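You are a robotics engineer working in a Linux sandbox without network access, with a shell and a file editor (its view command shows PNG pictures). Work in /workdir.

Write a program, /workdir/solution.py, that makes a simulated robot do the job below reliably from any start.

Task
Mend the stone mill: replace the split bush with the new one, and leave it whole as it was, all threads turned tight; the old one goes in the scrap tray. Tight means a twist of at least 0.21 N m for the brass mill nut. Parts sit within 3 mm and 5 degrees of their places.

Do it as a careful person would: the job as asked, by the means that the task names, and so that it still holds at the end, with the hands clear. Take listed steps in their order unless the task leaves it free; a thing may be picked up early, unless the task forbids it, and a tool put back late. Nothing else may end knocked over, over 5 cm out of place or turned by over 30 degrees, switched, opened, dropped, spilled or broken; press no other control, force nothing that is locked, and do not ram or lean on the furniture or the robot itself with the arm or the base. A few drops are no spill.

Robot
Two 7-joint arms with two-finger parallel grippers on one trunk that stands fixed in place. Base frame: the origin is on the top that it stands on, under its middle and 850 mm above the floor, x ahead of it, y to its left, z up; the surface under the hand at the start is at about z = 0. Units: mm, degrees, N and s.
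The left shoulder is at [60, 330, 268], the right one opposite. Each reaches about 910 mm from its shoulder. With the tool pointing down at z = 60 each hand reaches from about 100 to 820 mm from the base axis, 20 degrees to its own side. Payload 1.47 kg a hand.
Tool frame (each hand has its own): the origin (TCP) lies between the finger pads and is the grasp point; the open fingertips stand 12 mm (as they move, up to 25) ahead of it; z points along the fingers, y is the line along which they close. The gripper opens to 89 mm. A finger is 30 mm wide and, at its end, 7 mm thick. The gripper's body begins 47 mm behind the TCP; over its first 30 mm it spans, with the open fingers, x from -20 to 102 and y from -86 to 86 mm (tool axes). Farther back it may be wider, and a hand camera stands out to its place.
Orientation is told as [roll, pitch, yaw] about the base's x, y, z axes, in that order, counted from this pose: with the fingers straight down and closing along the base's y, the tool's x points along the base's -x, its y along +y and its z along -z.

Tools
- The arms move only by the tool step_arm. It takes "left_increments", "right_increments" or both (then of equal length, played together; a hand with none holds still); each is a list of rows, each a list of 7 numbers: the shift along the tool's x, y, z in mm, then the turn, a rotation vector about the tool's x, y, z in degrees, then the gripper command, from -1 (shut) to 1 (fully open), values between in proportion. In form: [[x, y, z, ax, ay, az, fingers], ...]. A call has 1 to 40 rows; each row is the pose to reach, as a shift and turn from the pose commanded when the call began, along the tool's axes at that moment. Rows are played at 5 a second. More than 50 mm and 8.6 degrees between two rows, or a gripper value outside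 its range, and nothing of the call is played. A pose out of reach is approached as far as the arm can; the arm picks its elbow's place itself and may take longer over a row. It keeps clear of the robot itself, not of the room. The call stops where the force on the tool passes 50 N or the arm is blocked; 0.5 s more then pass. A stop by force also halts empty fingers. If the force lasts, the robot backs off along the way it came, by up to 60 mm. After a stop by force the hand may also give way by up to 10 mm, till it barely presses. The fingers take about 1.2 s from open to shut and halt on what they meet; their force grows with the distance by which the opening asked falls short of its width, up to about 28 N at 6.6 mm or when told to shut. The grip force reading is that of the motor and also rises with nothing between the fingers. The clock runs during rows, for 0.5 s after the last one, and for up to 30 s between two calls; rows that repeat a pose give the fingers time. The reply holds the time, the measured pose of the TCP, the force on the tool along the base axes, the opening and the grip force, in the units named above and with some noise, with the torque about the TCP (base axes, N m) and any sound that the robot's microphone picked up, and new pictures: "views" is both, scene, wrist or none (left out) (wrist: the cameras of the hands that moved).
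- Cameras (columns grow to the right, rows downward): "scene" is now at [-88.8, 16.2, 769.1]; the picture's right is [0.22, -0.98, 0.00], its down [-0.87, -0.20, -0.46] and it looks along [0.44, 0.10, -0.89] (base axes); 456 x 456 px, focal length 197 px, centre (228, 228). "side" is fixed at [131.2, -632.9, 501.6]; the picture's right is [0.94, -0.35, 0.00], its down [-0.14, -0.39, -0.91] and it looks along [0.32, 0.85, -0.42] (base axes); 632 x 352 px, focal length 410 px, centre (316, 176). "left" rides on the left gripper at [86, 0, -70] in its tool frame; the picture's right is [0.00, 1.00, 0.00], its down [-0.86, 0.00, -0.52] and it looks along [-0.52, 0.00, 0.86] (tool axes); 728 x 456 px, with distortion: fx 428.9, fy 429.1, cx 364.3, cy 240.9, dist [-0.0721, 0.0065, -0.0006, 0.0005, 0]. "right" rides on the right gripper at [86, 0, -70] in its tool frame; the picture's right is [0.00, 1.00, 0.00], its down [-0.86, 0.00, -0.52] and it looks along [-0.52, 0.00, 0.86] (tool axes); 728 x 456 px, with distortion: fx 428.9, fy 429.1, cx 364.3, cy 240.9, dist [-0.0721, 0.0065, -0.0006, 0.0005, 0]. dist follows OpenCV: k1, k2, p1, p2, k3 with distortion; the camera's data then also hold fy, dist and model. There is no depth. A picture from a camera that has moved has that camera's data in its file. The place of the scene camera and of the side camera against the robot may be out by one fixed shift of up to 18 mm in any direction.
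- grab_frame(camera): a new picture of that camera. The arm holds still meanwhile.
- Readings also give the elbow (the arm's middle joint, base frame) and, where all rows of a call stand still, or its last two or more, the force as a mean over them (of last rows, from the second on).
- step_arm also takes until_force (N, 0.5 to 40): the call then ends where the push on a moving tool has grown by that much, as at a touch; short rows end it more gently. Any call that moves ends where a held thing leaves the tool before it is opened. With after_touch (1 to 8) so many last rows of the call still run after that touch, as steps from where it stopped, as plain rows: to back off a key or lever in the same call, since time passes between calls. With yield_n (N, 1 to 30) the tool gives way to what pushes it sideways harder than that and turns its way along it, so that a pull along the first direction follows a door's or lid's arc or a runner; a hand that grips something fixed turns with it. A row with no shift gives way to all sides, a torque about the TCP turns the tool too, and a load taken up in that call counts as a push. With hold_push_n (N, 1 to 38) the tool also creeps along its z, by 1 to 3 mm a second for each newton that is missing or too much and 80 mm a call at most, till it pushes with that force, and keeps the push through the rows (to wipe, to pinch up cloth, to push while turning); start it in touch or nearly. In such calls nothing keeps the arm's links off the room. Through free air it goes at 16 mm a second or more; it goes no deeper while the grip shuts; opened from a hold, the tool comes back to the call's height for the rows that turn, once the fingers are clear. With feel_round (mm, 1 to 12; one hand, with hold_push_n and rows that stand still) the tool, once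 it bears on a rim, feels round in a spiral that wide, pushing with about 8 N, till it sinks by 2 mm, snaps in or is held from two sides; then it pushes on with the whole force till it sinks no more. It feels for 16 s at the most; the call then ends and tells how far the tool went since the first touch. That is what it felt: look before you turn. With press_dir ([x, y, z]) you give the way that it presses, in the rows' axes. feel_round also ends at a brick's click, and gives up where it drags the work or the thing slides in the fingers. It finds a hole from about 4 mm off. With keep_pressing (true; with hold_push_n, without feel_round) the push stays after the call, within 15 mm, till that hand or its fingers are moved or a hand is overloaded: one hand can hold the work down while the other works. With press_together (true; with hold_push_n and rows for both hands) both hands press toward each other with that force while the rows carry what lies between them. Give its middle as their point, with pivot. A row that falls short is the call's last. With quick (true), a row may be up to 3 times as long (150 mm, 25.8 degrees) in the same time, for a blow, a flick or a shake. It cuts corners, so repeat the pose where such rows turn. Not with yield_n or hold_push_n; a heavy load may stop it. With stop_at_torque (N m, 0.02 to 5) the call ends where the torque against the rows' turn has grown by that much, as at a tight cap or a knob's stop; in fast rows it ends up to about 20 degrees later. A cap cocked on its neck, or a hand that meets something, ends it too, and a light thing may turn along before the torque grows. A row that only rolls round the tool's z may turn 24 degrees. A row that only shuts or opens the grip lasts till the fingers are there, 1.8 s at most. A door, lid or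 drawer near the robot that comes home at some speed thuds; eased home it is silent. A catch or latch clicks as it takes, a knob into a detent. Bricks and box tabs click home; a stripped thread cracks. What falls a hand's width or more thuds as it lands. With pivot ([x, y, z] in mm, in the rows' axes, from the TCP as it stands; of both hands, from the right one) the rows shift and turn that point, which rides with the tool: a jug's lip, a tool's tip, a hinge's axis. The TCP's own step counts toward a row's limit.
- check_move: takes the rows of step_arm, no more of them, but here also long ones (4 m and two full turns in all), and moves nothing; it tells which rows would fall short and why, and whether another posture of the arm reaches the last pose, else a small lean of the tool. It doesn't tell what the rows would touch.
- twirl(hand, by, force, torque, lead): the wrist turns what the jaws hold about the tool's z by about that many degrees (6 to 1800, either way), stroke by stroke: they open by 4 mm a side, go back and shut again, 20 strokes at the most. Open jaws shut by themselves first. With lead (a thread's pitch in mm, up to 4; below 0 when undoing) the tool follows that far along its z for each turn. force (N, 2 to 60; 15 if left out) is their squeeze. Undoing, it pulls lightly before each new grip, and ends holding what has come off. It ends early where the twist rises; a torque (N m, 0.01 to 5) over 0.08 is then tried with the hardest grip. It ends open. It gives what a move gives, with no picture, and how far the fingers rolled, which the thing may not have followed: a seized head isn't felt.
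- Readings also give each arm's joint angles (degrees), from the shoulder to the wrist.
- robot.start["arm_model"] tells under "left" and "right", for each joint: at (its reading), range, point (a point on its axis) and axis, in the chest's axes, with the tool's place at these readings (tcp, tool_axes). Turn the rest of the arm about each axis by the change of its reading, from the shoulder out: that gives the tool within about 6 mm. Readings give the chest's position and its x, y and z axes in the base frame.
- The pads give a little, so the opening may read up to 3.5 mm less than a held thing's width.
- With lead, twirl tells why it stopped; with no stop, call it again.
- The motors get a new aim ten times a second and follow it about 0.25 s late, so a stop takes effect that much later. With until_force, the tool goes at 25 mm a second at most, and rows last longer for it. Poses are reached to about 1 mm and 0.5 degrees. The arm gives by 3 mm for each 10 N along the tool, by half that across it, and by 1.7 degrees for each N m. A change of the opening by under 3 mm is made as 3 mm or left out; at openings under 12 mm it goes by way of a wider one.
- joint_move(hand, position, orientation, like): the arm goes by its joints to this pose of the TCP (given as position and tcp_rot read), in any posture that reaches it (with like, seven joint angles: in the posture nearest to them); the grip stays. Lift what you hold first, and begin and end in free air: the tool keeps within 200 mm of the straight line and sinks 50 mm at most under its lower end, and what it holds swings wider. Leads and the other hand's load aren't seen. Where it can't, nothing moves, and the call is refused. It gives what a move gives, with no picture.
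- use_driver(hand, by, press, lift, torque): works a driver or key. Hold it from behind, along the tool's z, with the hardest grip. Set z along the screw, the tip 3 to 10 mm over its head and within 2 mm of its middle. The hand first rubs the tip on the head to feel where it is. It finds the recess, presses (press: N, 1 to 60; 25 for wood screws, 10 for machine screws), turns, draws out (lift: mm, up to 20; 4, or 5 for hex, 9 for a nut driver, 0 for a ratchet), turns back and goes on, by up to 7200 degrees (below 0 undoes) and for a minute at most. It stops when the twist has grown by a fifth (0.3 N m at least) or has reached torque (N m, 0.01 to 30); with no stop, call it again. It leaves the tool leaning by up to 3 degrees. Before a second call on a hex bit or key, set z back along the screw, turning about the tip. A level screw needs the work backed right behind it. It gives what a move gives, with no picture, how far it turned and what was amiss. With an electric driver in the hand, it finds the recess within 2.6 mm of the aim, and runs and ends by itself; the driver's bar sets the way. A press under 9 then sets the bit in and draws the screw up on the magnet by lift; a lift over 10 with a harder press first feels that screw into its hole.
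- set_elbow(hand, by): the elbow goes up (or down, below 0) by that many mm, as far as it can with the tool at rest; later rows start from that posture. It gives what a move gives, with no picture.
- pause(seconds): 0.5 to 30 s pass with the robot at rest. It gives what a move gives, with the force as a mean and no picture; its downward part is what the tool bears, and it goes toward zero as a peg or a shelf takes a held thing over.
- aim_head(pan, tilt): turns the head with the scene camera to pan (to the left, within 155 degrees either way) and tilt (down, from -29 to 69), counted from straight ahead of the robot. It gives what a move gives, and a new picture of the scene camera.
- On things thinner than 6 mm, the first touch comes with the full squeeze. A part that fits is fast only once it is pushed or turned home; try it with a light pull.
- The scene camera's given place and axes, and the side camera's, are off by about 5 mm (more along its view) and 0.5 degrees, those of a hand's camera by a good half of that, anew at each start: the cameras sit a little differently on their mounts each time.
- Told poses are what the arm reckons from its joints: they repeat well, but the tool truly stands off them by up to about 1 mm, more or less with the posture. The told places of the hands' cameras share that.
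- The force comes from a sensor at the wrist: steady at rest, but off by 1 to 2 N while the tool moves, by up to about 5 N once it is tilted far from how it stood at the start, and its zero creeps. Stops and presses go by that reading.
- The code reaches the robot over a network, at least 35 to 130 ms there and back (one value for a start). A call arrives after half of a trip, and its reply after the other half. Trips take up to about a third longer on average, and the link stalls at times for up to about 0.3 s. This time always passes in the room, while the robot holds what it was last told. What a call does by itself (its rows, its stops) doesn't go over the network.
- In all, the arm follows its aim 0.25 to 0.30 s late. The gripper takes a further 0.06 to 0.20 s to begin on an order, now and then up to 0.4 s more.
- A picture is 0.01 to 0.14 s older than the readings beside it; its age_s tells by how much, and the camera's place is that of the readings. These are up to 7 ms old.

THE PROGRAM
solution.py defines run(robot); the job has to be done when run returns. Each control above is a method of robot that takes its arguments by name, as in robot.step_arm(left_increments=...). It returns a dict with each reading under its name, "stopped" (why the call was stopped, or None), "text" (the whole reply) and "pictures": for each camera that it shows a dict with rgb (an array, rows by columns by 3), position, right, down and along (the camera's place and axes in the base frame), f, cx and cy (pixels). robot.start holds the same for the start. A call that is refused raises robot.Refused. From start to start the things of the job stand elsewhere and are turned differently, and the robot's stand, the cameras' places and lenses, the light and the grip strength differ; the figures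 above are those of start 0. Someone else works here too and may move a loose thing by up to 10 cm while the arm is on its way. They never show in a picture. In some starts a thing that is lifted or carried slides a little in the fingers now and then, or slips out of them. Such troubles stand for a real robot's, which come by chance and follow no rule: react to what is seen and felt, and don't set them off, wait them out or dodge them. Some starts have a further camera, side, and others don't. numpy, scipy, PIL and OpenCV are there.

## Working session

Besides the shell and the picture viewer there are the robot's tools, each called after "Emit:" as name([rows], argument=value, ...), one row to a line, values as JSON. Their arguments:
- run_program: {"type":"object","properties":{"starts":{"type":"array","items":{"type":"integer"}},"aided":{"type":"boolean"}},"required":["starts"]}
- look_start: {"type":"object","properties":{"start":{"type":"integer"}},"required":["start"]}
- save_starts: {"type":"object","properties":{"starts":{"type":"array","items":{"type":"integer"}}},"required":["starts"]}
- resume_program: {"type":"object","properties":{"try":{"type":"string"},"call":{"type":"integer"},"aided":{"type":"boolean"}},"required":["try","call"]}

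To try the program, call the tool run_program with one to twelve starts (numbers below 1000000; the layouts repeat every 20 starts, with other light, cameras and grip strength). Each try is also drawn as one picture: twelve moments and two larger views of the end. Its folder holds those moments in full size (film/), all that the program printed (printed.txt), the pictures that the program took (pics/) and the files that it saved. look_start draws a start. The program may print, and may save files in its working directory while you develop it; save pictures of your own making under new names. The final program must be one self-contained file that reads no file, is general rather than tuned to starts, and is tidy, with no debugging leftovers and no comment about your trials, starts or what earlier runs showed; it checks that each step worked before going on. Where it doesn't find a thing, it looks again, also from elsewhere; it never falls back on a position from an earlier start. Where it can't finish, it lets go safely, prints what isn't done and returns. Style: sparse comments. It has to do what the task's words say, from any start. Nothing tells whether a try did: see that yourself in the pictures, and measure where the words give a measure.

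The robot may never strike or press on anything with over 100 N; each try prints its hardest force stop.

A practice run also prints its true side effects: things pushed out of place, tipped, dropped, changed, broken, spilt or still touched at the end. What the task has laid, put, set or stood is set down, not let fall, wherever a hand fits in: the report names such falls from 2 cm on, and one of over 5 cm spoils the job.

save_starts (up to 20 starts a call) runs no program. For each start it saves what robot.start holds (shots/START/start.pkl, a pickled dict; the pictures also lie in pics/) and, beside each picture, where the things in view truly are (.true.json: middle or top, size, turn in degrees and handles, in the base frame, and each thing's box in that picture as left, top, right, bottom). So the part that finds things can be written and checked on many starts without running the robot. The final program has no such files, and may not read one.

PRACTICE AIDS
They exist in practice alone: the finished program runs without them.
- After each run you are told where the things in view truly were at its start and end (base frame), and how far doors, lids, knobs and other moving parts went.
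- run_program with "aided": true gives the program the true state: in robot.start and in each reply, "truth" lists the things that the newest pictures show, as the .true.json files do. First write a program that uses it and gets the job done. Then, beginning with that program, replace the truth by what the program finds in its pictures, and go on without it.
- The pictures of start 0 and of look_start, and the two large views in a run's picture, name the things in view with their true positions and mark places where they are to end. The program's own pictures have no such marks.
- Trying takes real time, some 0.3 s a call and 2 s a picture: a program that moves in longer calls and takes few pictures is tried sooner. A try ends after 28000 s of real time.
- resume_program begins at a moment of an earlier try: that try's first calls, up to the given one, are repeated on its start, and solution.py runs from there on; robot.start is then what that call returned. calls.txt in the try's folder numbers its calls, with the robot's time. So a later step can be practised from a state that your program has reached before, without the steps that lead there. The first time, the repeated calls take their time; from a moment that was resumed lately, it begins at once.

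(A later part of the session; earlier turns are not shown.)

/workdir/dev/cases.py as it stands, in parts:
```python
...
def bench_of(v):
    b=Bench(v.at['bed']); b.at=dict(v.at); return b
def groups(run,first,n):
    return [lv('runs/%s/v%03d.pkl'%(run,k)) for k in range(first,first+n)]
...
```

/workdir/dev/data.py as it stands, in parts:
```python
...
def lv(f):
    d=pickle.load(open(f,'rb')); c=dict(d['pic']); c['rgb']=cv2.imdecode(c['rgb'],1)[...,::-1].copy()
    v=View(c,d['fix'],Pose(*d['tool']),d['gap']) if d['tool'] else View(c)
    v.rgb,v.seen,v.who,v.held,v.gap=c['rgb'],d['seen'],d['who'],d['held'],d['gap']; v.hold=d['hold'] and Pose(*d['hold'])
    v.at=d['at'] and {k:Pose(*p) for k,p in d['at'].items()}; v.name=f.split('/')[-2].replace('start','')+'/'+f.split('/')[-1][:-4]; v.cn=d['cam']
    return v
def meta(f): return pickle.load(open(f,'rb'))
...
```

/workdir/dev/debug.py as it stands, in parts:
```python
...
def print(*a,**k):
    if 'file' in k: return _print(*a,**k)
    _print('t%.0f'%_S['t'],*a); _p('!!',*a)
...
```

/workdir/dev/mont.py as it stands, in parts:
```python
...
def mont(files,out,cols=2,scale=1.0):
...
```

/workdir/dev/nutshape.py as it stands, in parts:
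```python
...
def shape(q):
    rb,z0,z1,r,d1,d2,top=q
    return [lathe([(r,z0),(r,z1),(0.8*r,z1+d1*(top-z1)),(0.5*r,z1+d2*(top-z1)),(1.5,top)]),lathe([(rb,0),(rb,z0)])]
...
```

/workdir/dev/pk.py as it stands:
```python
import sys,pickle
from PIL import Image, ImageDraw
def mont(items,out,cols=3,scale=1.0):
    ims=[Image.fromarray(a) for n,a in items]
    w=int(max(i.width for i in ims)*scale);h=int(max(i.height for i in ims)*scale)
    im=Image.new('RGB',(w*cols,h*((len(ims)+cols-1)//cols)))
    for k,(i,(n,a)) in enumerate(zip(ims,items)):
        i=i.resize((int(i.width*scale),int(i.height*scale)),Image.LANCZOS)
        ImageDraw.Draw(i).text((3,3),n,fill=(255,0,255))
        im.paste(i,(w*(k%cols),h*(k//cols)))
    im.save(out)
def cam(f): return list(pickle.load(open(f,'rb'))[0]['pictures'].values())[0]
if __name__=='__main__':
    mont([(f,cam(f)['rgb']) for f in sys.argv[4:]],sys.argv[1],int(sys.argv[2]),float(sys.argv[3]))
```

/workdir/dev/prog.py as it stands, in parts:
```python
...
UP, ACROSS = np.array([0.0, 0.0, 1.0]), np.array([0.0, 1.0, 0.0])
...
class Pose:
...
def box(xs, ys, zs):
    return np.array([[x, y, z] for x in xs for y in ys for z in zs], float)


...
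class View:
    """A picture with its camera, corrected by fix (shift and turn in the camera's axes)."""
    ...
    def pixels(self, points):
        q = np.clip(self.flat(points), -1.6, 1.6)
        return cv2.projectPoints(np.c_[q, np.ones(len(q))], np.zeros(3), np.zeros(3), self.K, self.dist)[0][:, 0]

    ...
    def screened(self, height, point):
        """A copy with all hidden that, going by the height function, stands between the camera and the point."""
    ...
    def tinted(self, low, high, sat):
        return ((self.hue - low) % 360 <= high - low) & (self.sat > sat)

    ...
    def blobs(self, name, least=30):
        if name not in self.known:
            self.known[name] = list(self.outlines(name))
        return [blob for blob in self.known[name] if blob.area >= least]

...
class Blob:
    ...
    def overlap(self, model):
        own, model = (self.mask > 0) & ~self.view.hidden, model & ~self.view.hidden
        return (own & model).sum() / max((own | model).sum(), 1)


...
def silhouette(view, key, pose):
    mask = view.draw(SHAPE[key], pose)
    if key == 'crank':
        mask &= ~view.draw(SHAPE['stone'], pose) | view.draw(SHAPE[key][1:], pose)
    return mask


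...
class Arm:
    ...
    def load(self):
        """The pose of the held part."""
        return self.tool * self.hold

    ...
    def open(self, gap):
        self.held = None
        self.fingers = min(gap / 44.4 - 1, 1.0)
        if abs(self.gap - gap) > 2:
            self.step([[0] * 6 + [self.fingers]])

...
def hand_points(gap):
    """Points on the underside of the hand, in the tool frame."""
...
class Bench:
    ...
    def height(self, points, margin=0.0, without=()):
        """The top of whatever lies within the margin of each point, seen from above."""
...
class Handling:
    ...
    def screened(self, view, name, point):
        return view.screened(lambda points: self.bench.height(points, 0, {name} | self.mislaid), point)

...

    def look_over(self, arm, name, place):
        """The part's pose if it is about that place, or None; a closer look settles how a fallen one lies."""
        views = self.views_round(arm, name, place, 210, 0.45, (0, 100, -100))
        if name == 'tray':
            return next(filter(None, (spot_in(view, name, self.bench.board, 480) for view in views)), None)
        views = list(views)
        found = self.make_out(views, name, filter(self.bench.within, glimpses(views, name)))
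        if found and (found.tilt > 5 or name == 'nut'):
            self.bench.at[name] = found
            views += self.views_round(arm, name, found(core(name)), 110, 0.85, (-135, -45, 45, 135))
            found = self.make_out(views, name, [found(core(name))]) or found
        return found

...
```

```bash
cd /workdir && cat dev/after.sh; f() { sed -n "/$2/,\$p" runs/012_start$1/log.txt | grep "$4" | cut -c1-$5 | head -$3; }; for s in 41 44 49; do echo "== $s"; f $s "INJECTED drop of old" 12 "pose_about.*rating 0.[4-9]\|levelled\|TRUE old\|grasp \|!!" 150; done; echo == 40; f 40 "INJECTED drop of new" 14 "pose_about.*rating 0.[4-9]\|TRUE new\|grasp \|!!\|> see" 150
```

```text
#!/bin/sh
# after.sh RUN pattern lines
sed -n "/$2/,\$p" runs/$1/log.txt | grep -v "settle\|check\|perch\|/open\|_follow/follow  \|rim_centre\|spot_in\|triangulate.*h-*[0-9]" | sed -E 's/ \S*\/(\w+\/\w+) / \1 /; s/ F \[.*gap/ gap/; s/ q3,7.*//; s/#[0-9]+ PIC (v[0-9]+).*/\1/' | awk '{$1=$1};1' | cut -c1-105 | head -$3 | paste -sd'|' | sed 's/|/ | /g'
== 41
!! INJECTED drop of old bush off 70 [246.6 17.7 81.0]
        TRUE old [247 18 66] yaw -97.0 tilt 0 foot 38.0
!! Trying again: the old bush slipped out of the fingers
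  > pose_about old bush [242.9 28.5 31.7] h114 t129.7 mid [235.0 8.5 13.8] axis h-112 n2 rating 0.43
  > pose_about old bush [206.5 139.8 199.8] h169 t153.3 mid [195.4 134.0 174.8] axis h-153 n2 rating 0.48
!! Trying again: the old bush is nowhere to be seen
  > pose_about old bush [246.1 16.9 42.2] h47 t25.1 mid [257.5 20.1 67.6] axis h16 n2 rating 0.42
  > pose_about old bush [245.7 3.9 50.3] h-88 t100.6 mid [246.4 31.4 45.1] axis h89 n2 rating 0.40
  > pose_about old bush [245.4 16.0 37.0] h11 t0.7 mid [245.5 16.3 65.0] axis h68 n2 rating 0.58
!! Trying again: the old bush is nowhere to be seen
  > pose_about old bush [240.7 27.3 18.7] h-97 t9.0 mid [243.1 23.6 46.3] axis h-57 n2 rating 0.40
  > pose_about old bush [231.8 30.5 76.5] h141 t117.3 mid [247.4 11.1 63.6] axis h-51 n2 rating 0.59
== 44
!! INJECTED drop of old bush off 70 [247.5 -82.3 82.0]
        TRUE old [248 -82 66] yaw -123.0 tilt 0 foot 38.0
!! Trying again: the old bush slipped out of the fingers
  > pose_about old bush [244.3 -72.5 26.3] h173 t130.4 mid [233.5 -91.0 8.2] axis h-120 n2 rating 0.56
  > pose_about old bush [55.0 3.9 48.1] h54 t140.8 mid [44.1 -10.0 26.4] axis h-128 n2 rating 0.46
  > pose_about old bush [244.6 -81.9 25.9] h-61 t1.7 mid [245.0 -81.2 53.9] axis h63 n2 rating 0.58
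  > pose_about old bush [45.2 2.0 44.2] h-5 t148.9 mid [31.0 -0.5 20.2] axis h-170 n2 rating 0.52
!! Trying again: the old bush is nowhere to be seen
  > pose_about old bush [246.4 -82.1 37.0] h52 t0.5 mid [246.4 -81.8 65.0] axis h106 n2 rating 0.61
  > levelled [246.4 -82.1 37.0] h52 t0.5
  > grasp left old bush [246.3 -81.7 85.0] h-89 t179.5 lean (0, np.False_)
  > pose_about old bush [247.3 246.6 -6.3] h163 t106.7 mid [269.4 231.4 -14.3] axis h-35 n2 rating 0.41
== 49
!! INJECTED drop of old bush off 90 [315.4 6.7 81.8]
        TRUE old [316 37 66] yaw -130.0 tilt 60 foot 32.0
!! Trying again: the old bush slipped out of the fingers
  > pose_about old bush [291.2 52.1 -3.1] h-99 t42.4 mid [300.8 35.9 17.5] axis h-59 n2 rating 0.43
  > pose_about old bush [30.7 14.5 57.0] h53 t138.4 mid [15.5 3.7 36.1] axis h-144 n2 rating 0.40
!! Trying again: the old bush is nowhere to be seen
  > pose_about old bush [372.3 108.6 150.1] h-148 t116.9 mid [377.5 133.0 137.4] axis h78 n2 rating 0.56
  > pose_about old bush [361.9 315.1 19.7] h-86 t47.4 mid [367.1 295.2 38.7] axis h-75 n2 rating 0.68
  > levelled [361.9 315.1 19.7] h-86 t47.4
  > grasp left old bush None lean None
  > grasp left old bush None lean None
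!! Trying again: the left hand cannot get at the old bush
== 40
!! INJECTED drop of new bush on 70 [314.2 180.5 85.7]
        TRUE new [314 181 66] yaw -130.0 tilt 0 foot 38.0
!! Trying again: the new bush slipped out of the fingers
  > pose_about new bush [313.6 180.5 36.9] h-169 t0.7 mid [313.4 180.2 64.9] axis h-126 n2 rating 0.91
  > grasp left new bush [313.8 180.0 86.0] h-28 t180.0 lean (0, np.False_)
  > see new bush False [313.8 180.0 38.0] h-169 t0.0
  > pose_about new bush [313.6 180.0 37.5] h68 t0.7 mid [313.4 179.8 65.5] axis h-132 n2 rating 0.92
  > grasp left new bush [313.7 179.7 86.0] h-27 t180.0 lean (0, np.False_)
  > see new bush False [313.7 179.7 38.0] h68 t0.0
  > pose_about new bush [313.6 180.0 37.6] h148 t0.7 mid [313.4 179.8 65.6] axis h-125 n2 rating 0.89
  > grasp left new bush [313.6 179.7 86.0] h-25 t180.0 lean (0, np.False_)
  > see new bush False [313.6 179.7 38.0] h148 t0.0
  > pose_about new bush [313.3 180.3 36.5] h97 t0.6 mid [313.4 180.0 64.5] axis h-66 n2 rating 0.90
  > grasp left new bush [313.7 179.7 86.0] h-36 t180.0 lean (0, np.False_)
```

```bash
cd /workdir && python3 - <<'E'
import json,glob,numpy as np
for k in range(20):
    T={}
    for f in glob.glob('shots/%d/pics/*.true.json'%k):
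        d=json.load(open(f)); d=d['things'] if isinstance(d,dict) else d
        for t in d: T[t['name']]=t
    if k==0: print({n:T[n].get('size') for n in T if 'scale' in n or 'leaflet' in n or 'sealer' in n or 'printer' in n})
    b=T['mill board']; a=np.radians(b['yaw']+90); R=np.array([[np.cos(a),np.sin(a)],[-np.sin(a),np.cos(a)]])
    print(k,' '.join('%s %s'%(n.split()[-1],(R@(np.array(T[n]['centre'][:2])-b['centre'][:2])).round().astype(int)) for n in ('stone mill leaflet','market dial scale','impulse bag sealer','label printer','wafer rolls bag') if n in T and 'centre' in T[n]))
E
```

```text
{'stone mill leaflet': [420.0, 193.0, 265.0], 'impulse bag sealer press arm': None}
0 leaflet [ 248 -105]
1 leaflet [279 -62] scale [251 270] printer [208 444]
2 leaflet [289  25] scale [276 342]
3 leaflet [286 -33] scale [296 293] printer [154 464]
4 leaflet [307 -39] scale [348 275] printer [294 478]
5 leaflet [273 -59] scale [275 278]
6 leaflet [258 -78] scale [296 249] printer [223 433]
7 leaflet [280 -26] scale [263 296]
8 leaflet [260 -66] scale [351 273]
9 leaflet [271 -92] scale [258 247] printer [207 426]
10 leaflet [ 248 -100] scale [258 218] printer [236 405]
11 leaflet [322 -43] scale [388 287]
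12 leaflet [305  15] scale [277 331] bag [  73 -436]
13 leaflet [232 -90] scale [226 235] printer [175 424]
14 leaflet [ 256 -105] scale [268 215]
15 leaflet [248 -83] scale [224 259] printer [252 436]
16 leaflet [297 -47] bag [ 113 -512]
17 leaflet [292 -75] scale [354 259]
18 leaflet [250 -66] scale [298 265]
19 leaflet [344 -13] scale [382 314] printer [284 481]
```

```bash
cd /workdir && cat dev/crops.py | head -20; for s in 41 44 49; do sed -n "/INJECTED drop of old/,\$p" runs/012_start$s/log.txt | grep -o "PIC v0.. \w*" | head -4 | paste -sd' '; done; sed -n "/INJECTED drop of new/,\$p" runs/012_start40/log.txt | grep -o "PIC v0.. \w* \S*" | head -5 | sed 's/ \S*\/\(\w*\/look\)/ \1/' | paste -sd' '
```

```text
from data import *
# usage: crops.py key run:first:n ...
key=sys.argv[1]; items=[]
for a in sys.argv[2:]:
    run,first,n=a.split(':'); k=0
    for f in sorted(glob.glob('runs/%s/v*.pkl'%run))[int(first)-1:]:
        if k>=int(n): break
        v=lv(f); c=np.array(v.seen[key][0],float); u,w=v.pixels(c)[0].astype(int)
        if not(20<u<708 and 20<w<436): continue
        r=int(v.f*(34 if key=='nut' else 55)/np.linalg.norm(c-v.camera.p))
        g=(255*(v.rgb/255.)**.7).astype(np.uint8); g=cv2.copyMakeBorder(g,200,200,200,200,cv2.BORDER_CONSTANT)
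        items.append(('%s t%s'%(v.name[4:],v.seen[key][2]),cv2.resize(g[w+200-r:w+200+r,u+200-r:u+200+r],(200,200),interpolation=cv2.INTER_CUBIC))); k+=1
mont(items,'v1.png',7,1)
PIC v040 right PIC v041 right PIC v042 right PIC v043 right
PIC v024 right PIC v025 right PIC v026 right PIC v027 right
PIC v024 right PIC v025 right PIC v026 right PIC v027 right
PIC v033 left views_round/look PIC v034 left views_round/look PIC v035 left approach/look PIC v036 left views_round/look PIC v037 left views_round/look
```

```bash
cd /workdir && cat > dev/w1.py <<'E'
from cases import *
import sys
items=[]
for a in sys.argv[2:]:
    run,first,n=a.split(':')
    for v in groups(run,int(first),int(n)):
        key=sys.argv[1]; name={'old':'old bush','new':'new bush'}.get(key,key); c=np.array(v.seen[key][0],float); b=bench_of(v)
        s=v.screened(lambda q:b.height(q,0,[name]),c)
        u,w=v.pixels(c)[0].astype(int)
        if not(0<u<728 and 0<w<456): continue
        r=int(v.f*(40 if key=='nut' else 65)/np.linalg.norm(c-v.camera.p))
        g=(255*(v.rgb/255.)**.6).astype(np.uint8); g[s.hidden]=g[s.hidden]*[.7,.7,.7]+[70,0,70]
        g=cv2.copyMakeBorder(g,300,300,300,300,cv2.BORDER_CONSTANT)
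        items.append(('%s t%s'%(v.name[4:],v.seen[key][2]),cv2.resize(g[w+300-r:w+300+r,u+300-r:u+300+r],(250,250),interpolation=cv2.INTER_CUBIC)))
mont(items,'v1.png',6,1)
E
python3 dev/w1.py old 012_start41:40:6 012_start44:24:6 012_start49:24:5; cp v1.png v2.png; python3 dev/w1.py new 012_start40:33:3
```

```text
(no output)
```

View /workdir/v2.png

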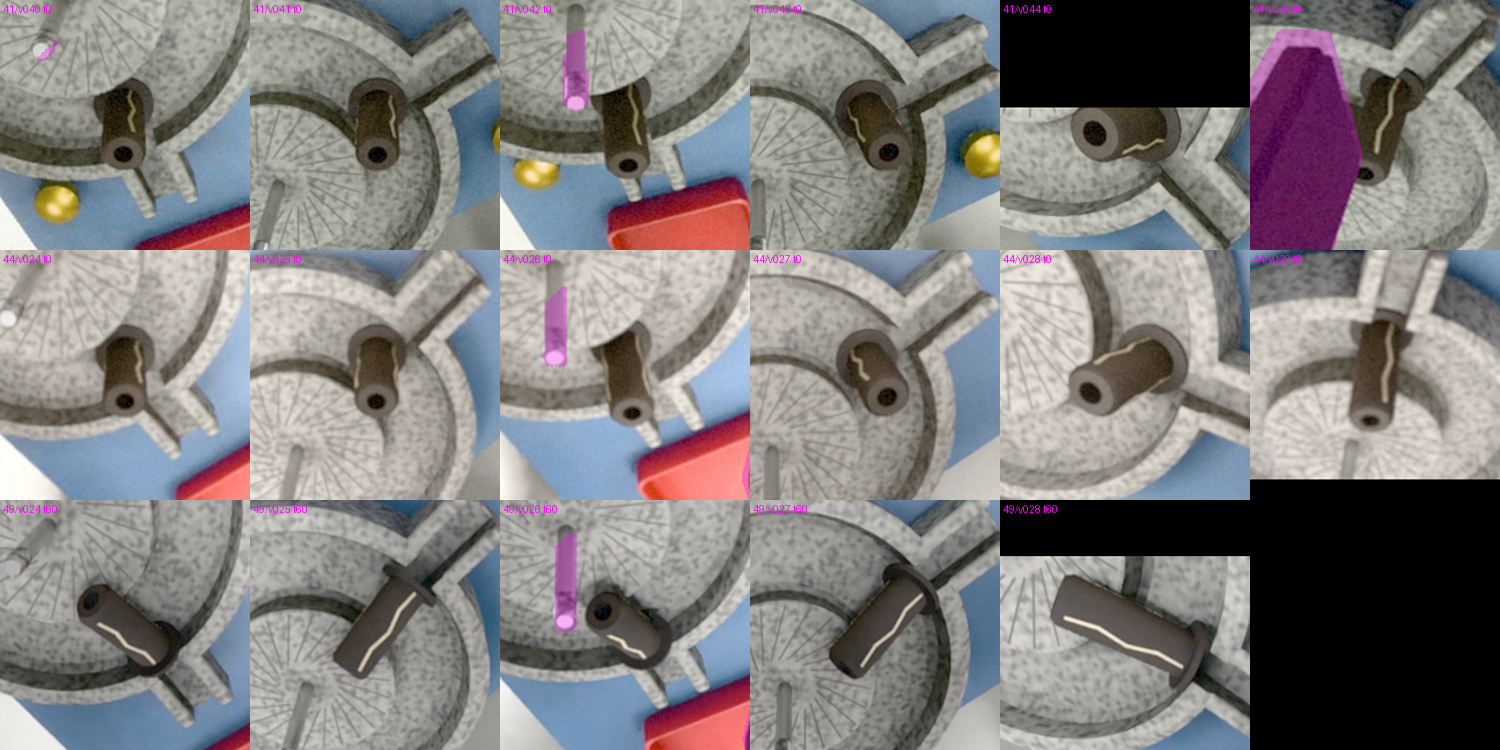

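View /workdir/v1.png

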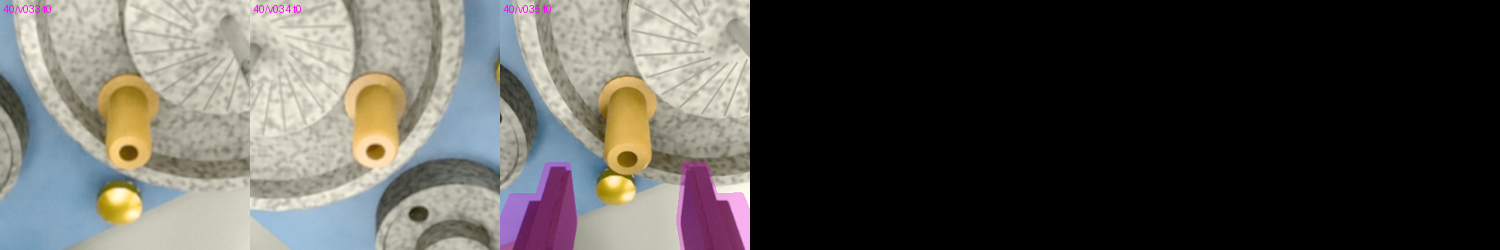

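```bash
cd /workdir && cat > dev/w2.py <<'E'
from cases import *
import os
if not os.path.exists('/tmp/oldv.pkl'):
    L=[]
    for run in sorted(glob.glob('runs/01[012]_*')):
        n=0
        for f in sorted(glob.glob(run+'/v*.pkl')):
            m=meta(f); t=m['seen'].get('old'); s=m['seen'].get('stone')
            if not t or m['held'] or not m['tool'] or t[2]>1 or np.linalg.norm(np.array(s[0])-t[0])<70: continue
            who=m['who']
            if not ('scrap' in who or 'search' in who or 'look_over' in who or 'approach' in who or 'release' in who): continue
            v=lv(f); P=Pose([*t[0][:2],t[3]]); u,w=v.pixels(P(28*UP))[0]
            if not(60<u<668 and 60<w<396): continue
            kind={38:'trough',60:'bed',12:'tray'}.get(int(t[3]))
            if kind and (kind=='trough' and n<14 or n<2): L.append((f,kind)); n+=1
    pickle.dump(L,open('/tmp/oldv.pkl','wb'))
L=pickle.load(open('/tmp/oldv.pkl','rb'))
def disc(r): return cv2.getStructuringElement(cv2.MORPH_ELLIPSE,(2*r+1,2*r+1))
def variants(v):
    dark=[(v.value<l)&~v.tinted(190,245,.2) for l in (16,26,40,58,80)]
    sm=cv2.GaussianBlur(v.img,(0,0),1.5); warm=(sm[...,0]-sm[...,1])/(sm.max(2)+15)
    op=lambda m,r:cv2.morphologyEx(cv2.morphologyEx(m.astype(np.uint8),cv2.MORPH_CLOSE,disc(1)),cv2.MORPH_OPEN,disc(r))>0
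    fill=lambda m:cv2.drawContours(np.zeros(m.shape,np.uint8),[c for c in cv2.findContours(m.astype(np.uint8),cv2.RETR_LIST,1)[0] if cv2.contourArea(c)<900],-1,1,-1)|m
    o={'dark':dark,'open6':[op(m,6) for m in dark],'open9':[op(m,9) for m in dark],'fo8':[op(fill(m),8) for m in dark]}
    for t in (0.01,0.025,0.05): o['warm%.3f'%t]=[m&(warm>t) for m in dark[2:]]
    med=cv2.medianBlur(v.value.astype(np.uint8),9); o['med']=[(med<l)&~v.tinted(190,245,.2) for l in (16,21,26,33,40,49,58,80)]
    o['wo']=[op(fill(m&(warm>0.0)),5) for m in dark]
    return o
R={}
for f,kind in L:
    v=lv(f); t=v.seen['old']; P=Pose([*t[0][:2],t[3]]); b=bench_of(v); v=v.screened(lambda q:b.height(q,0,['old bush']),P(28*UP)); m=silhouette(v,'old bush',P)
    if (m&~v.hidden).sum()<0.6*m.sum(): continue
    for k,ms in variants(v).items():
        v.masks=lambda n,ms=ms:ms; v.known={}
        R.setdefault(k,{})[(f,kind)]=max([x.overlap(m) for x in v.blobs('old bush',m.sum()/5)],default=0)
pickle.dump(R,open('/tmp/oldr.pkl','wb'))
def rep(keys):
    out=[]
    for kind in ('trough','bed','tray'):
        a=np.array([max(R[k][c] for k in keys) for c in R['dark'] if c[1]==kind]); out.append('%s n%d p10 %.2f med %.2f'%(kind,len(a),np.percentile(a,10),np.median(a)))
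    print('+'.join(keys).ljust(34),' | '.join(out))
for k in R: rep([k])
for ks in (('dark','open6'),('dark','fo8'),('dark','warm0.025'),('dark','warm0.010','warm0.050'),('dark','fo8','warm0.025'),('dark','med'),('dark','wo'),tuple(R)): rep(ks)
E
time python3 dev/w2.py
```

```text
dark                               trough n25 p10 0.44 med 0.57 | bed n34 p10 0.83 med 0.90 | tray n23 p10 0.85 med 0.92
open6                              trough n25 p10 0.47 med 0.62 | bed n34 p10 0.79 med 0.89 | tray n23 p10 0.80 med 0.92
open9                              trough n25 p10 0.53 med 0.75 | bed n34 p10 0.73 med 0.87 | tray n23 p10 0.75 med 0.85
fo8                                trough n25 p10 0.56 med 0.73 | bed n34 p10 0.83 med 0.90 | tray n23 p10 0.85 med 0.92
warm0.010                          trough n25 p10 0.64 med 0.78 | bed n34 p10 0.86 med 0.90 | tray n23 p10 0.85 med 0.92
warm0.025                          trough n25 p10 0.67 med 0.84 | bed n34 p10 0.82 med 0.89 | tray n23 p10 0.84 med 0.92
warm0.050                          trough n25 p10 0.61 med 0.79 | bed n34 p10 0.68 med 0.82 | tray n23 p10 0.82 med 0.92
med                                trough n25 p10 0.48 med 0.56 | bed n34 p10 0.84 med 0.92 | tray n23 p10 0.84 med 0.92
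wo                                 trough n25 p10 0.61 med 0.75 | bed n34 p10 0.85 med 0.92 | tray n23 p10 0.85 med 0.92
dark+open6                         trough n25 p10 0.47 med 0.62 | bed n34 p10 0.83 med 0.90 | tray n23 p10 0.85 med 0.92
dark+fo8                           trough n25 p10 0.57 med 0.73 | bed n34 p10 0.85 med 0.91 | tray n23 p10 0.85 med 0.92
dark+warm0.025                     trough n25 p10 0.67 med 0.84 | bed n34 p10 0.86 med 0.90 | tray n23 p10 0.85 med 0.92
dark+warm0.010+warm0.050           trough n25 p10 0.70 med 0.83 | bed n34 p10 0.86 med 0.90 | tray n23 p10 0.85 med 0.92
dark+fo8+warm0.025                 trough n25 p10 0.67 med 0.84 | bed n34 p10 0.86 med 0.91 | tray n23 p10 0.85 med 0.92
dark+med                           trough n25 p10 0.48 med 0.57 | bed n34 p10 0.84 med 0.92 | tray n23 p10 0.85 med 0.92
dark+wo                            trough n25 p10 0.61 med 0.75 | bed n34 p10 0.86 med 0.92 | tray n23 p10 0.85 med 0.92
dark+open6+open9+fo8+warm0.010+warm0.025+warm0.050+med+wo trough n25 p10 0.70 med 0.84 | bed n34 p10 0.87 med 0.92 | tray n23 p10 0.85 med 0.92
real	1m29.451s
user	1m40.595s
sys	0m2.508s
```

```bash
cd /workdir && f() { sed -n "/$2/,\$p" runs/012_start$1/log.txt | grep "$4" | sed -E 's/ \S*\/(\w+\/\w+\/\w+) / \1 /; s/ Tz [-0-9.]*//; s/ q3,7 [-0-9]* [-0-9]*//' | cut -c1-$5 | head -$3; }; echo == 43; f 43 "INJECTED drop of nut" 13 "pose_about.*rating 0.[6-9]\|TRUE \|grasp \|!!\|> see\|until=5" 170; echo == 50;  f 50 "INJECTED drop of nut" 26 "pose_about.*n[4-7] rating 0.[6-9]\|TRUE nut\|grasp \|!!\|until=[245].[05]\|shut" 150
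```

```text
== 43
!! INJECTED drop of nut on 70 [262.1 30.0 123.5]
        TRUE nut [254 33 52] yaw 155.0 tilt 84 foot 32.0
!! Trying again: the nut slipped out of the fingers
  > pose_about nut [258.2 41.3 53.8] h168 t88.5 mid [254.5 32.1 54.0] axis h-112 n2 rating 0.86
  > pose_about nut [257.7 41.1 51.7] h-62 t85.7 mid [254.0 31.9 52.4] axis h-112 n5 rating 0.86
  > grasp right nut [256.7 34.9 71.4] h48 t180.0 lean (85, np.True_)
  > see nut True [257.6 41.2 51.7] h-62 t85.7
   #274 t478 r grip/_follow/follow until=5 [256.2 34.7 79.8] [0.0 0.2 -131.8] F [-0.5 -0.8 1.3] gap 41.6 stopped in row 11 (right hand): the force on the tool changed by 
!! Trying again: the fingers met something on their way to the nut
  > pose_about nut [257.9 41.4 53.0] h-36 t88.0 mid [254.1 32.2 53.4] axis h-112 n2 rating 0.88
  > pose_about nut [257.5 41.1 51.6] h-175 t85.8 mid [253.8 31.8 52.4] axis h-112 n5 rating 0.86
  > grasp right nut [256.5 34.8 71.4] h48 t180.0 lean (85, np.True_)
  > see nut True [257.5 41.3 51.6] h-175 t85.8
== 50
!! INJECTED drop of nut off 130 [246.9 137.1 130.9]
        TRUE nut [308 126 18] yaw -173.0 tilt 180 foot 8.0
!! Trying again: the nut slipped out of the fingers
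  > pose_about nut [308.5 127.6 27.9] h135 t177.4 mid [308.1 127.3 17.9] axis h-144 n5 rating 0.67
  > grasp right nut [308.9 129.5 38.4] h72 t150.0 lean (-152, np.False_)
        TRUE nut [306 182 18] yaw -169.0 tilt 180 foot 8.0
  > grasp right nut [300.8 184.0 36.7] h174 t165.0 lean (-163, np.False_)
   #188 t292 r grip/shut_on/shut  [300.7 183.3 36.2] [-0.1 -14.7 -6.3] F [0.7 -0.2 0.1] gap 28.9 
        TRUE nut [306 183 18] yaw -169.0 tilt 179 foot 8.0
        TRUE nut [306 183 21] yaw -169.0 tilt 179 foot 11.0
        TRUE nut [306 182 40] yaw -169.0 tilt 179 foot 30.0
        TRUE nut [188 197 52] yaw 92.0 tilt 96 foot 32.0
        TRUE nut [184 197 47] yaw 91.0 tilt 94 foot 28.0
   #196 t306 r set_down/_follow/follow until=4.0 [165.3 191.9 38.1] [-0.5 71.3 -165.6] F [2.4 -1.5 -1.4] gap 28.9 
        TRUE nut [183 197 33] yaw 91.0 tilt 94 foot 14.0
   #197 t308 r set_down/_follow/follow until=2.5 [164.6 192.7 29.8] [-0.5 71.3 -165.6] F [2.7 -1.2 -0.8] gap 28.9 stopped in row 6 (right hand): the f
        TRUE nut [183 198 25] yaw 91.0 tilt 94 foot 5.0
        TRUE nut [181 198 22] yaw 118.0 tilt 84 foot 2.0
  > grasp right stone [260.1 13.4 119.0] h92 t160.0 lean (20, np.False_)
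   #233 t328 r grip/shut_on/shut  [259.2 13.5 120.0] [0.0 -19.9 -87.8] F [-2.9 -0.7 3.5] gap 47.9 
  > pose_about nut [170.9 195.3 21.7] h-3 t84.6 mid [180.5 197.9 22.6] axis h15 n4 rating 0.76
  > grasp right nut [183.0 198.6 40.8] h15 t170.4 lean (-75, np.False_)
   #276 t391 r grip/shut_on/shut  [183.1 199.1 40.8] [0.2 -9.8 -164.8] F [-0.3 0.1 0.1] gap 29.6 
        TRUE nut [181 198 25] yaw 118.0 tilt 84 foot 5.0
        TRUE nut [181 198 44] yaw 118.0 tilt 84 foot 24.0
        TRUE nut [183 157 45] yaw -160.0 tilt 29 foot 27.0
```

```bash
cd /workdir && python3 - <<'E'
import re,numpy as np,sys
sys.path.insert(0,'dev')
from prog import *
for s in (45,50):
    best=[]
    for l in open('runs/012_start%d/log.txt'%s):
        m=re.match(r'\s+#(\d+) t(\d+) (\w) (\S+) .*?\[(.*?)\] \[(.*?)\] F \[(.*?)\]',l)
        if m:
            p,r,F=(np.array(m[k].split(),float) for k in (5,6,7)); R=Rotation.from_euler('xyz',r,degrees=True).as_matrix()@np.diag([-1,1,-1]); w=Pose(p,R)([0,0,-270])
            best.append((w[0],m[1],m[3],m[4][-45:],p,w.round(),F))
    for b in sorted(best,key=lambda b:-b[0])[:4]: print(s,*b[1:])
E
python3 dev/w1.py nut 012_start43:27:7 >/dev/null; grep -n "cannot be brought" -B16 runs/012_start45/log.txt | cut -c1-130 | grep -v "check" | tail -8; grep -n "cannot be brought" -B3 runs/012_start45/log.txt | cut -c1-150
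```

```text
45 249 r set_down/release/_follow/follow [362.8 163.1  84.4] [501. 128. 313.] [-0.3  0.3 -0.5]
45 250 r clear_away/locate/search/open [362.8 163.1  84.1] [501. 127. 313.] [-0.4  0.2 -0.5]
45 247 r put_aside/set_down/_follow/follow [334.3 170.4  37.4] [473. 133. 266.] [-0.3 -0.1  0.2]
45 248 r put_aside/set_down/release/open [334.3 170.4  37.3] [473. 133. 266.] [-0.3 -0.1  0.1]
50 145 r views_round/travel/_follow/follow [372.5 146.1 158.6] [374. 146. 429.] [ 0.   0.  -0.3]
50 1 l rest/perch/_follow/follow [368.4 132.1 429.8] [368. 132. 700.] [-0.1  0.1 -0.2]
50 158 r approach/travel/_follow/follow [317.  155.8  86. ] [360. 285. 319.] [-0.8  1.  -0.1]
50 3 r rest/perch/_follow/follow [ 354.9 -162.9  430.2] [ 355. -163.  700.] [-0.1 -0.1 -0.3]
741-   #522 t808 r pick/grip/_follow/follow until=5 [215.8 207.9 37.4] [0.7 -21.6 -142.6] F [-0.2 0.1 0.2] Tz 0.04 gap 41.5 q3,7 1
742-   #523 t810 r pick/grip/shut_on/shut  [215.9 208.1 37.5] [0.7 -21.5 -142.2] F [-0.2 -0.1 0.0] Tz 0.03 gap 29.6 q3,7 19 35 
743-        TRUE nut [218 209 18] yaw 166.0 tilt 180 foot 8.0
744-   #524 t811 r pick/lift/_follow/follow  [215.8 207.8 40.9] [0.7 -21.5 -142.2] F [-0.3 0.1 -0.6] Tz 0.04 gap 29.6 q3,7 19 35 
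745-        TRUE nut [218 209 21] yaw 166.0 tilt 180 foot 11.0
746-   #525 t814 r pick/lift/_follow/follow until=12 [215.6 208.2 59.8] [0.7 -21.5 -142.2] F [-0.2 0.0 -0.6] Tz 0.03 gap 29.6 q3,7
747-        TRUE nut [218 209 40] yaw 166.0 tilt 180 foot 30.0
748:!! Trying again: the nut cannot be brought to its place
745-        TRUE nut [218 209 21] yaw 166.0 tilt 180 foot 11.0
746-   #525 t814 r pick/lift/_follow/follow until=12 [215.6 208.2 59.8] [0.7 -21.5 -142.2] F [-0.2 0.0 -0.6] Tz 0.03 gap 29.6 q3,7 19 35 
747-        TRUE nut [218 209 40] yaw 166.0 tilt 180 foot 30.0
748:!! Trying again: the nut cannot be brought to its place
```

```bash
cd /workdir
python3 - <<'E'
import re,numpy as np,sys
sys.path.insert(0,'dev')
from prog import *
best=[]
for l in open('runs/012_start45/log.txt'):
    m=re.match(r'\s+#(\d+) t(\d+) (\w) (\S+) .*?\[(.*?)\] \[(.*?)\] F \[(.*?)\]',l)
    if m:
        p,r,F=(np.array(m[k].split(),float) for k in (5,6,7)); R=Rotation.from_euler('xyz',r,degrees=True).as_matrix()@np.diag([-1,1,-1]); P=Pose(p,R)(hand_points(42))
        d=np.linalg.norm(P-[559,287,215],axis=1); best.append((round(d.min()),m[1],m[3],m[4][-35:],p,P[d.argmin()].round(),F))
for b in sorted(best,key=lambda b:b[0])[:3]: print(*b)
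E
sed -n '/#276 t391/,/did not touch/p' runs/012_start50/log.txt | grep -v check | sed -E 's/ \S*\/(\w+\/\w+\/\w+) / \1 /; s/ Tz [-0-9.]*//; s/ q3,7 [-0-9]* [-0-9]*//' | cut -c1-150 | tail -9; python3 - <<'E'
import sys; sys.path.insert(0,'/workdir/dev')
from data import *
import json
im=cv2.imread('/workdir/shots/5/pics/000_scene.png'); cv2.imwrite('/workdir/v1.png',cv2.resize(im[40:300,20:400],None,fx=2.2,fy=2.2,interpolation=cv2.INTER_CUBIC))
E
```

```text
68 644 l views_round/travel/_follow/follow [362.8 285.7 128.8] [492. 275. 215.] [-1.8  1.6  2.9]
72 617 l grip/settle/_follow/follow [222.3 210.   38.8] [492. 274. 236.] [0.4 1.3 1.9]
72 618 l pick/grip/shut_on/shut [222.3 210.1  38.8] [492. 274. 236.] [0.7 1.6 2.2]
   #283 t402 r travel/_follow/follow  [180.2 146.2 75.5] [-0.2 33.5 -105.1] F [1.5 -1.6 -1.0] gap 29.6 
        TRUE nut [184 156 60] yaw -133.0 tilt 41 foot 40.0
   #284 PIC v036 right clear_away/put_aside/carry/look_past_load/look
  > slid_hold nut seen None believed [-15.9 0.0 43.7] h2 t146.2
   #285 t404 r set_down/_follow/follow until=4.0 [180.6 146.8 61.3] [0.2 34.1 -104.9] F [1.6 -1.4 -0.8] gap 29.6 
        TRUE nut [184 157 46] yaw -133.0 tilt 40 foot 25.0
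   #286 t407 r set_down/_follow/follow until=2.5 [180.5 146.3 38.0] [0.0 33.7 -104.9] F [1.6 -1.6 -0.9] gap 29.6 
        TRUE nut [184 157 22] yaw -133.0 tilt 41 foot 2.0
!! Trying again: the nut did not touch down
```

View /workdir/v1.png

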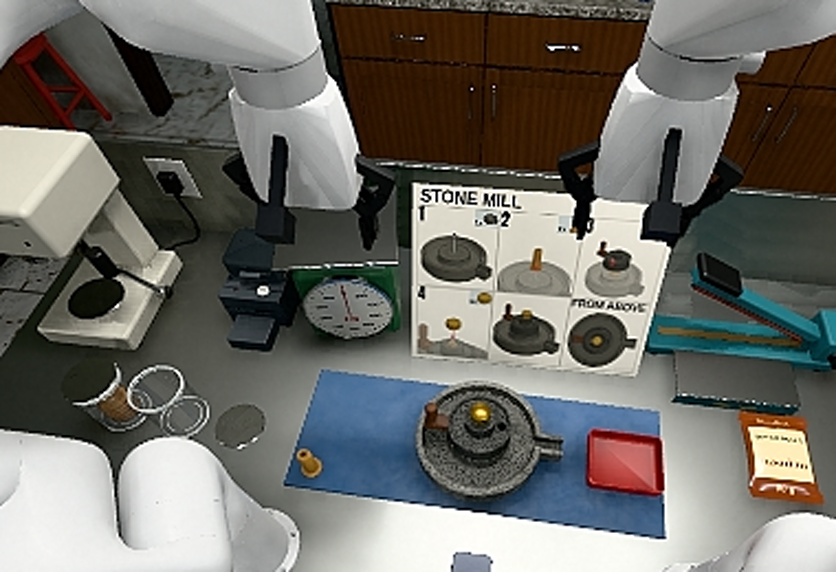

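```bash
cd /workdir && python3 - <<'E'
import json,glob,numpy as np,sys
sys.path.insert(0,'dev')
from data import *
seen=set()
for k in (5,13,15):
  for f in glob.glob('shots/%d/pics/*.true.json'%k):
    d=json.load(open(f)); d=d['things'] if isinstance(d,dict) else d
    for t in d:
        if t['name'] in('market dial scale','market dial scale pan','stone mill leaflet','impulse bag sealer','label printer') and t['name'] not in seen and ('size' in t or 'pan' in t['name']): seen.add(t['name']); print({a:b for a,b in t.items() if a in('name','centre','size','yaw','foot_top_z')})
items=[]
for run in ('012_start45','010_start13','010_start15'):
    n=0
    for f in sorted(glob.glob('runs/%s/v*.pkl'%run))[1:]:
        v=lv(f); b=v.at['bed']; P=np.array([[b.p[0]+u,b.p[1]+w,215] for u in (115,150,200) for w in range(100,400,20)])
        q=v.pixels(P); ok=(q>0).all(1)&(q[:,0]<728)&(q[:,1]<456)&((P-v.camera.p)@v.camera.axis>60)
        if ok.sum()>8 and n<1: print(f,ok.sum()); n+=1
E
```

```text
{'name': 'market dial scale pan', 'centre': [559.0, 286.0, 203.0]}
{'name': 'stone mill leaflet', 'centre': [548.0, -51.0, 133.0], 'size': [420.0, 193.0, 265.0], 'yaw': -89.0, 'foot_top_z': [0.0, 265.0]}
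{'name': 'market dial scale', 'centre': [556.0, 286.0, 85.0], 'size': [170.0, 167.0, 170.0], 'yaw': -79.0, 'foot_top_z': [0.0, 170.0]}
{'name': 'label printer', 'centre': [532.0, 420.0, 51.0], 'size': [120.0, 215.0, 102.0], 'yaw': -90.0, 'foot_top_z': [0.0, 102.0]}
runs/012_start45/v039.pkl 17
```

```bash
cd /workdir && python3 - <<'E'
import json,glob,numpy as np,sys
sys.path.insert(0,'dev')
from data import *
for k in (5,13,15,2):
  st=pickle.load(open('shots/%d/start.pkl'%k,'rb'))
  for cam,c in st['pictures'].items():
    d=json.load(open('shots/%d/pics/000_%s.true.json'%(k,cam))); d=d['things'] if isinstance(d,dict) else d
    for t in d:
        if t['name']=='market dial scale pan' and cam!='side':
            bx=[b for a,b in t.items() if 'box' in a][0]; v=View(c)
            def size(x):
                q=v.pixels(box((-x[0],x[0]),(-x[1],x[1]),(-15,15))+t['centre']); return np.r_[q.min(0),q.max(0)].clip(0,[c['rgb'].shape[1],c['rgb'].shape[0]]*2)-bx
            r=least_squares(size,[100,100]); print(k,cam,bx,r.x.round(),r.fun.round())
E
```

```text
5 scene [143, 124, 201, 163] [77. 88.] [ 1. -0.  1. -0.]
5 right [694, 272, 757, 419] [75. 67.] [ -1.  -9. -29. -13.]
5 left [326, 280, 578, 455] [93. 98.] [22.  8. 23. -1.]
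13 scene [137, 136, 194, 176] [88. 88.] [-3.  0. -4. -0.]
13 right [683, 365, 755, 485] [61. 86.] [  0.  -0. -27. -29.]
13 left [201, 297, 540, 491] [95. 96.] [ 14.   1.  15. -35.]
15 scene [158, 147, 212, 181] [72. 97.] [-2. -0. -2. -1.]Traceback (most recent call last):
  File "<stdin>", line 10, in <module>
IndexError: list index out of range
```

```bash
cd /workdir && cat runs/012_*/log.txt | grep -o "check .*" | sed -E 's/[0-9]+(\.[0-9]+)?/N/g' | cut -c1-100 | sort | uniq -c | sort -rn | head -6; sed -n "/INJECTED drop of old/,\$p" runs/012_start44/log.txt | grep -v "TRUE\|pose_about" | sed -E 's/ \S*\/(\w+\/\w+\/\w+) / \1 /; s/ F \[.*gap/ gap/' | cut -c1-140 | sed -n 5,14p; grep -h "REFUSED" runs/012_*/log.txt | cut -c1-200 | sed -E 's/[0-9]+/N/g' | sort | uniq -c | head -3
```

```text
    982 check every row is in reach
     75 check right hand would fall short: row N (row N: the arm would meet the robot's body; short by N mm 
     70 check left hand would fall short: row N (row N: joint N, N at its end (N is at the shoulder); short 
     34 check right hand would fall short: row N, N, N, N (row N: the arm would meet the other arm; short by
     33 check left hand would fall short: row N, N, N (row N: the arm would meet the robot's body; short by 
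     30 check right hand would fall short: row N, N (row N: the arm would meet the robot's body; short by N 
!! Trying again: the old bush slipped out of the fingers
   #168 t261 r _attempt/recover/open  [247.5 -82.3 129.6] [0.0 -0.5 -133.1] gap 30.0 q3,7 -3 7 
   #169 t263 r recover/_follow/follow  [247.4 -81.9 184.4] [0.0 -0.4 -133.1] gap 30.0 q3,7 -4 8 
   #170 t265 r locate/search/open  [247.4 -81.8 184.4] [0.0 -0.4 -133.1] gap 85.6 q3,7 -4 8 
   #171 check every row is in reach
   #172 t266 r travel/_follow/follow  [271.8 -50.3 240.1] [0.0 0.0 -126.8] gap 85.6 q3,7 -5 1 
   #173 PIC v024 right locate/search/look_over/views_round/look
   #174 check every row is in reach
   #175 t270 r travel/_follow/follow  [274.9 -112.3 239.9] [-0.3 -0.1 132.7] gap 85.6 q3,7 7 88 
   #176 PIC v025 right locate/search/look_over/views_round/look
```

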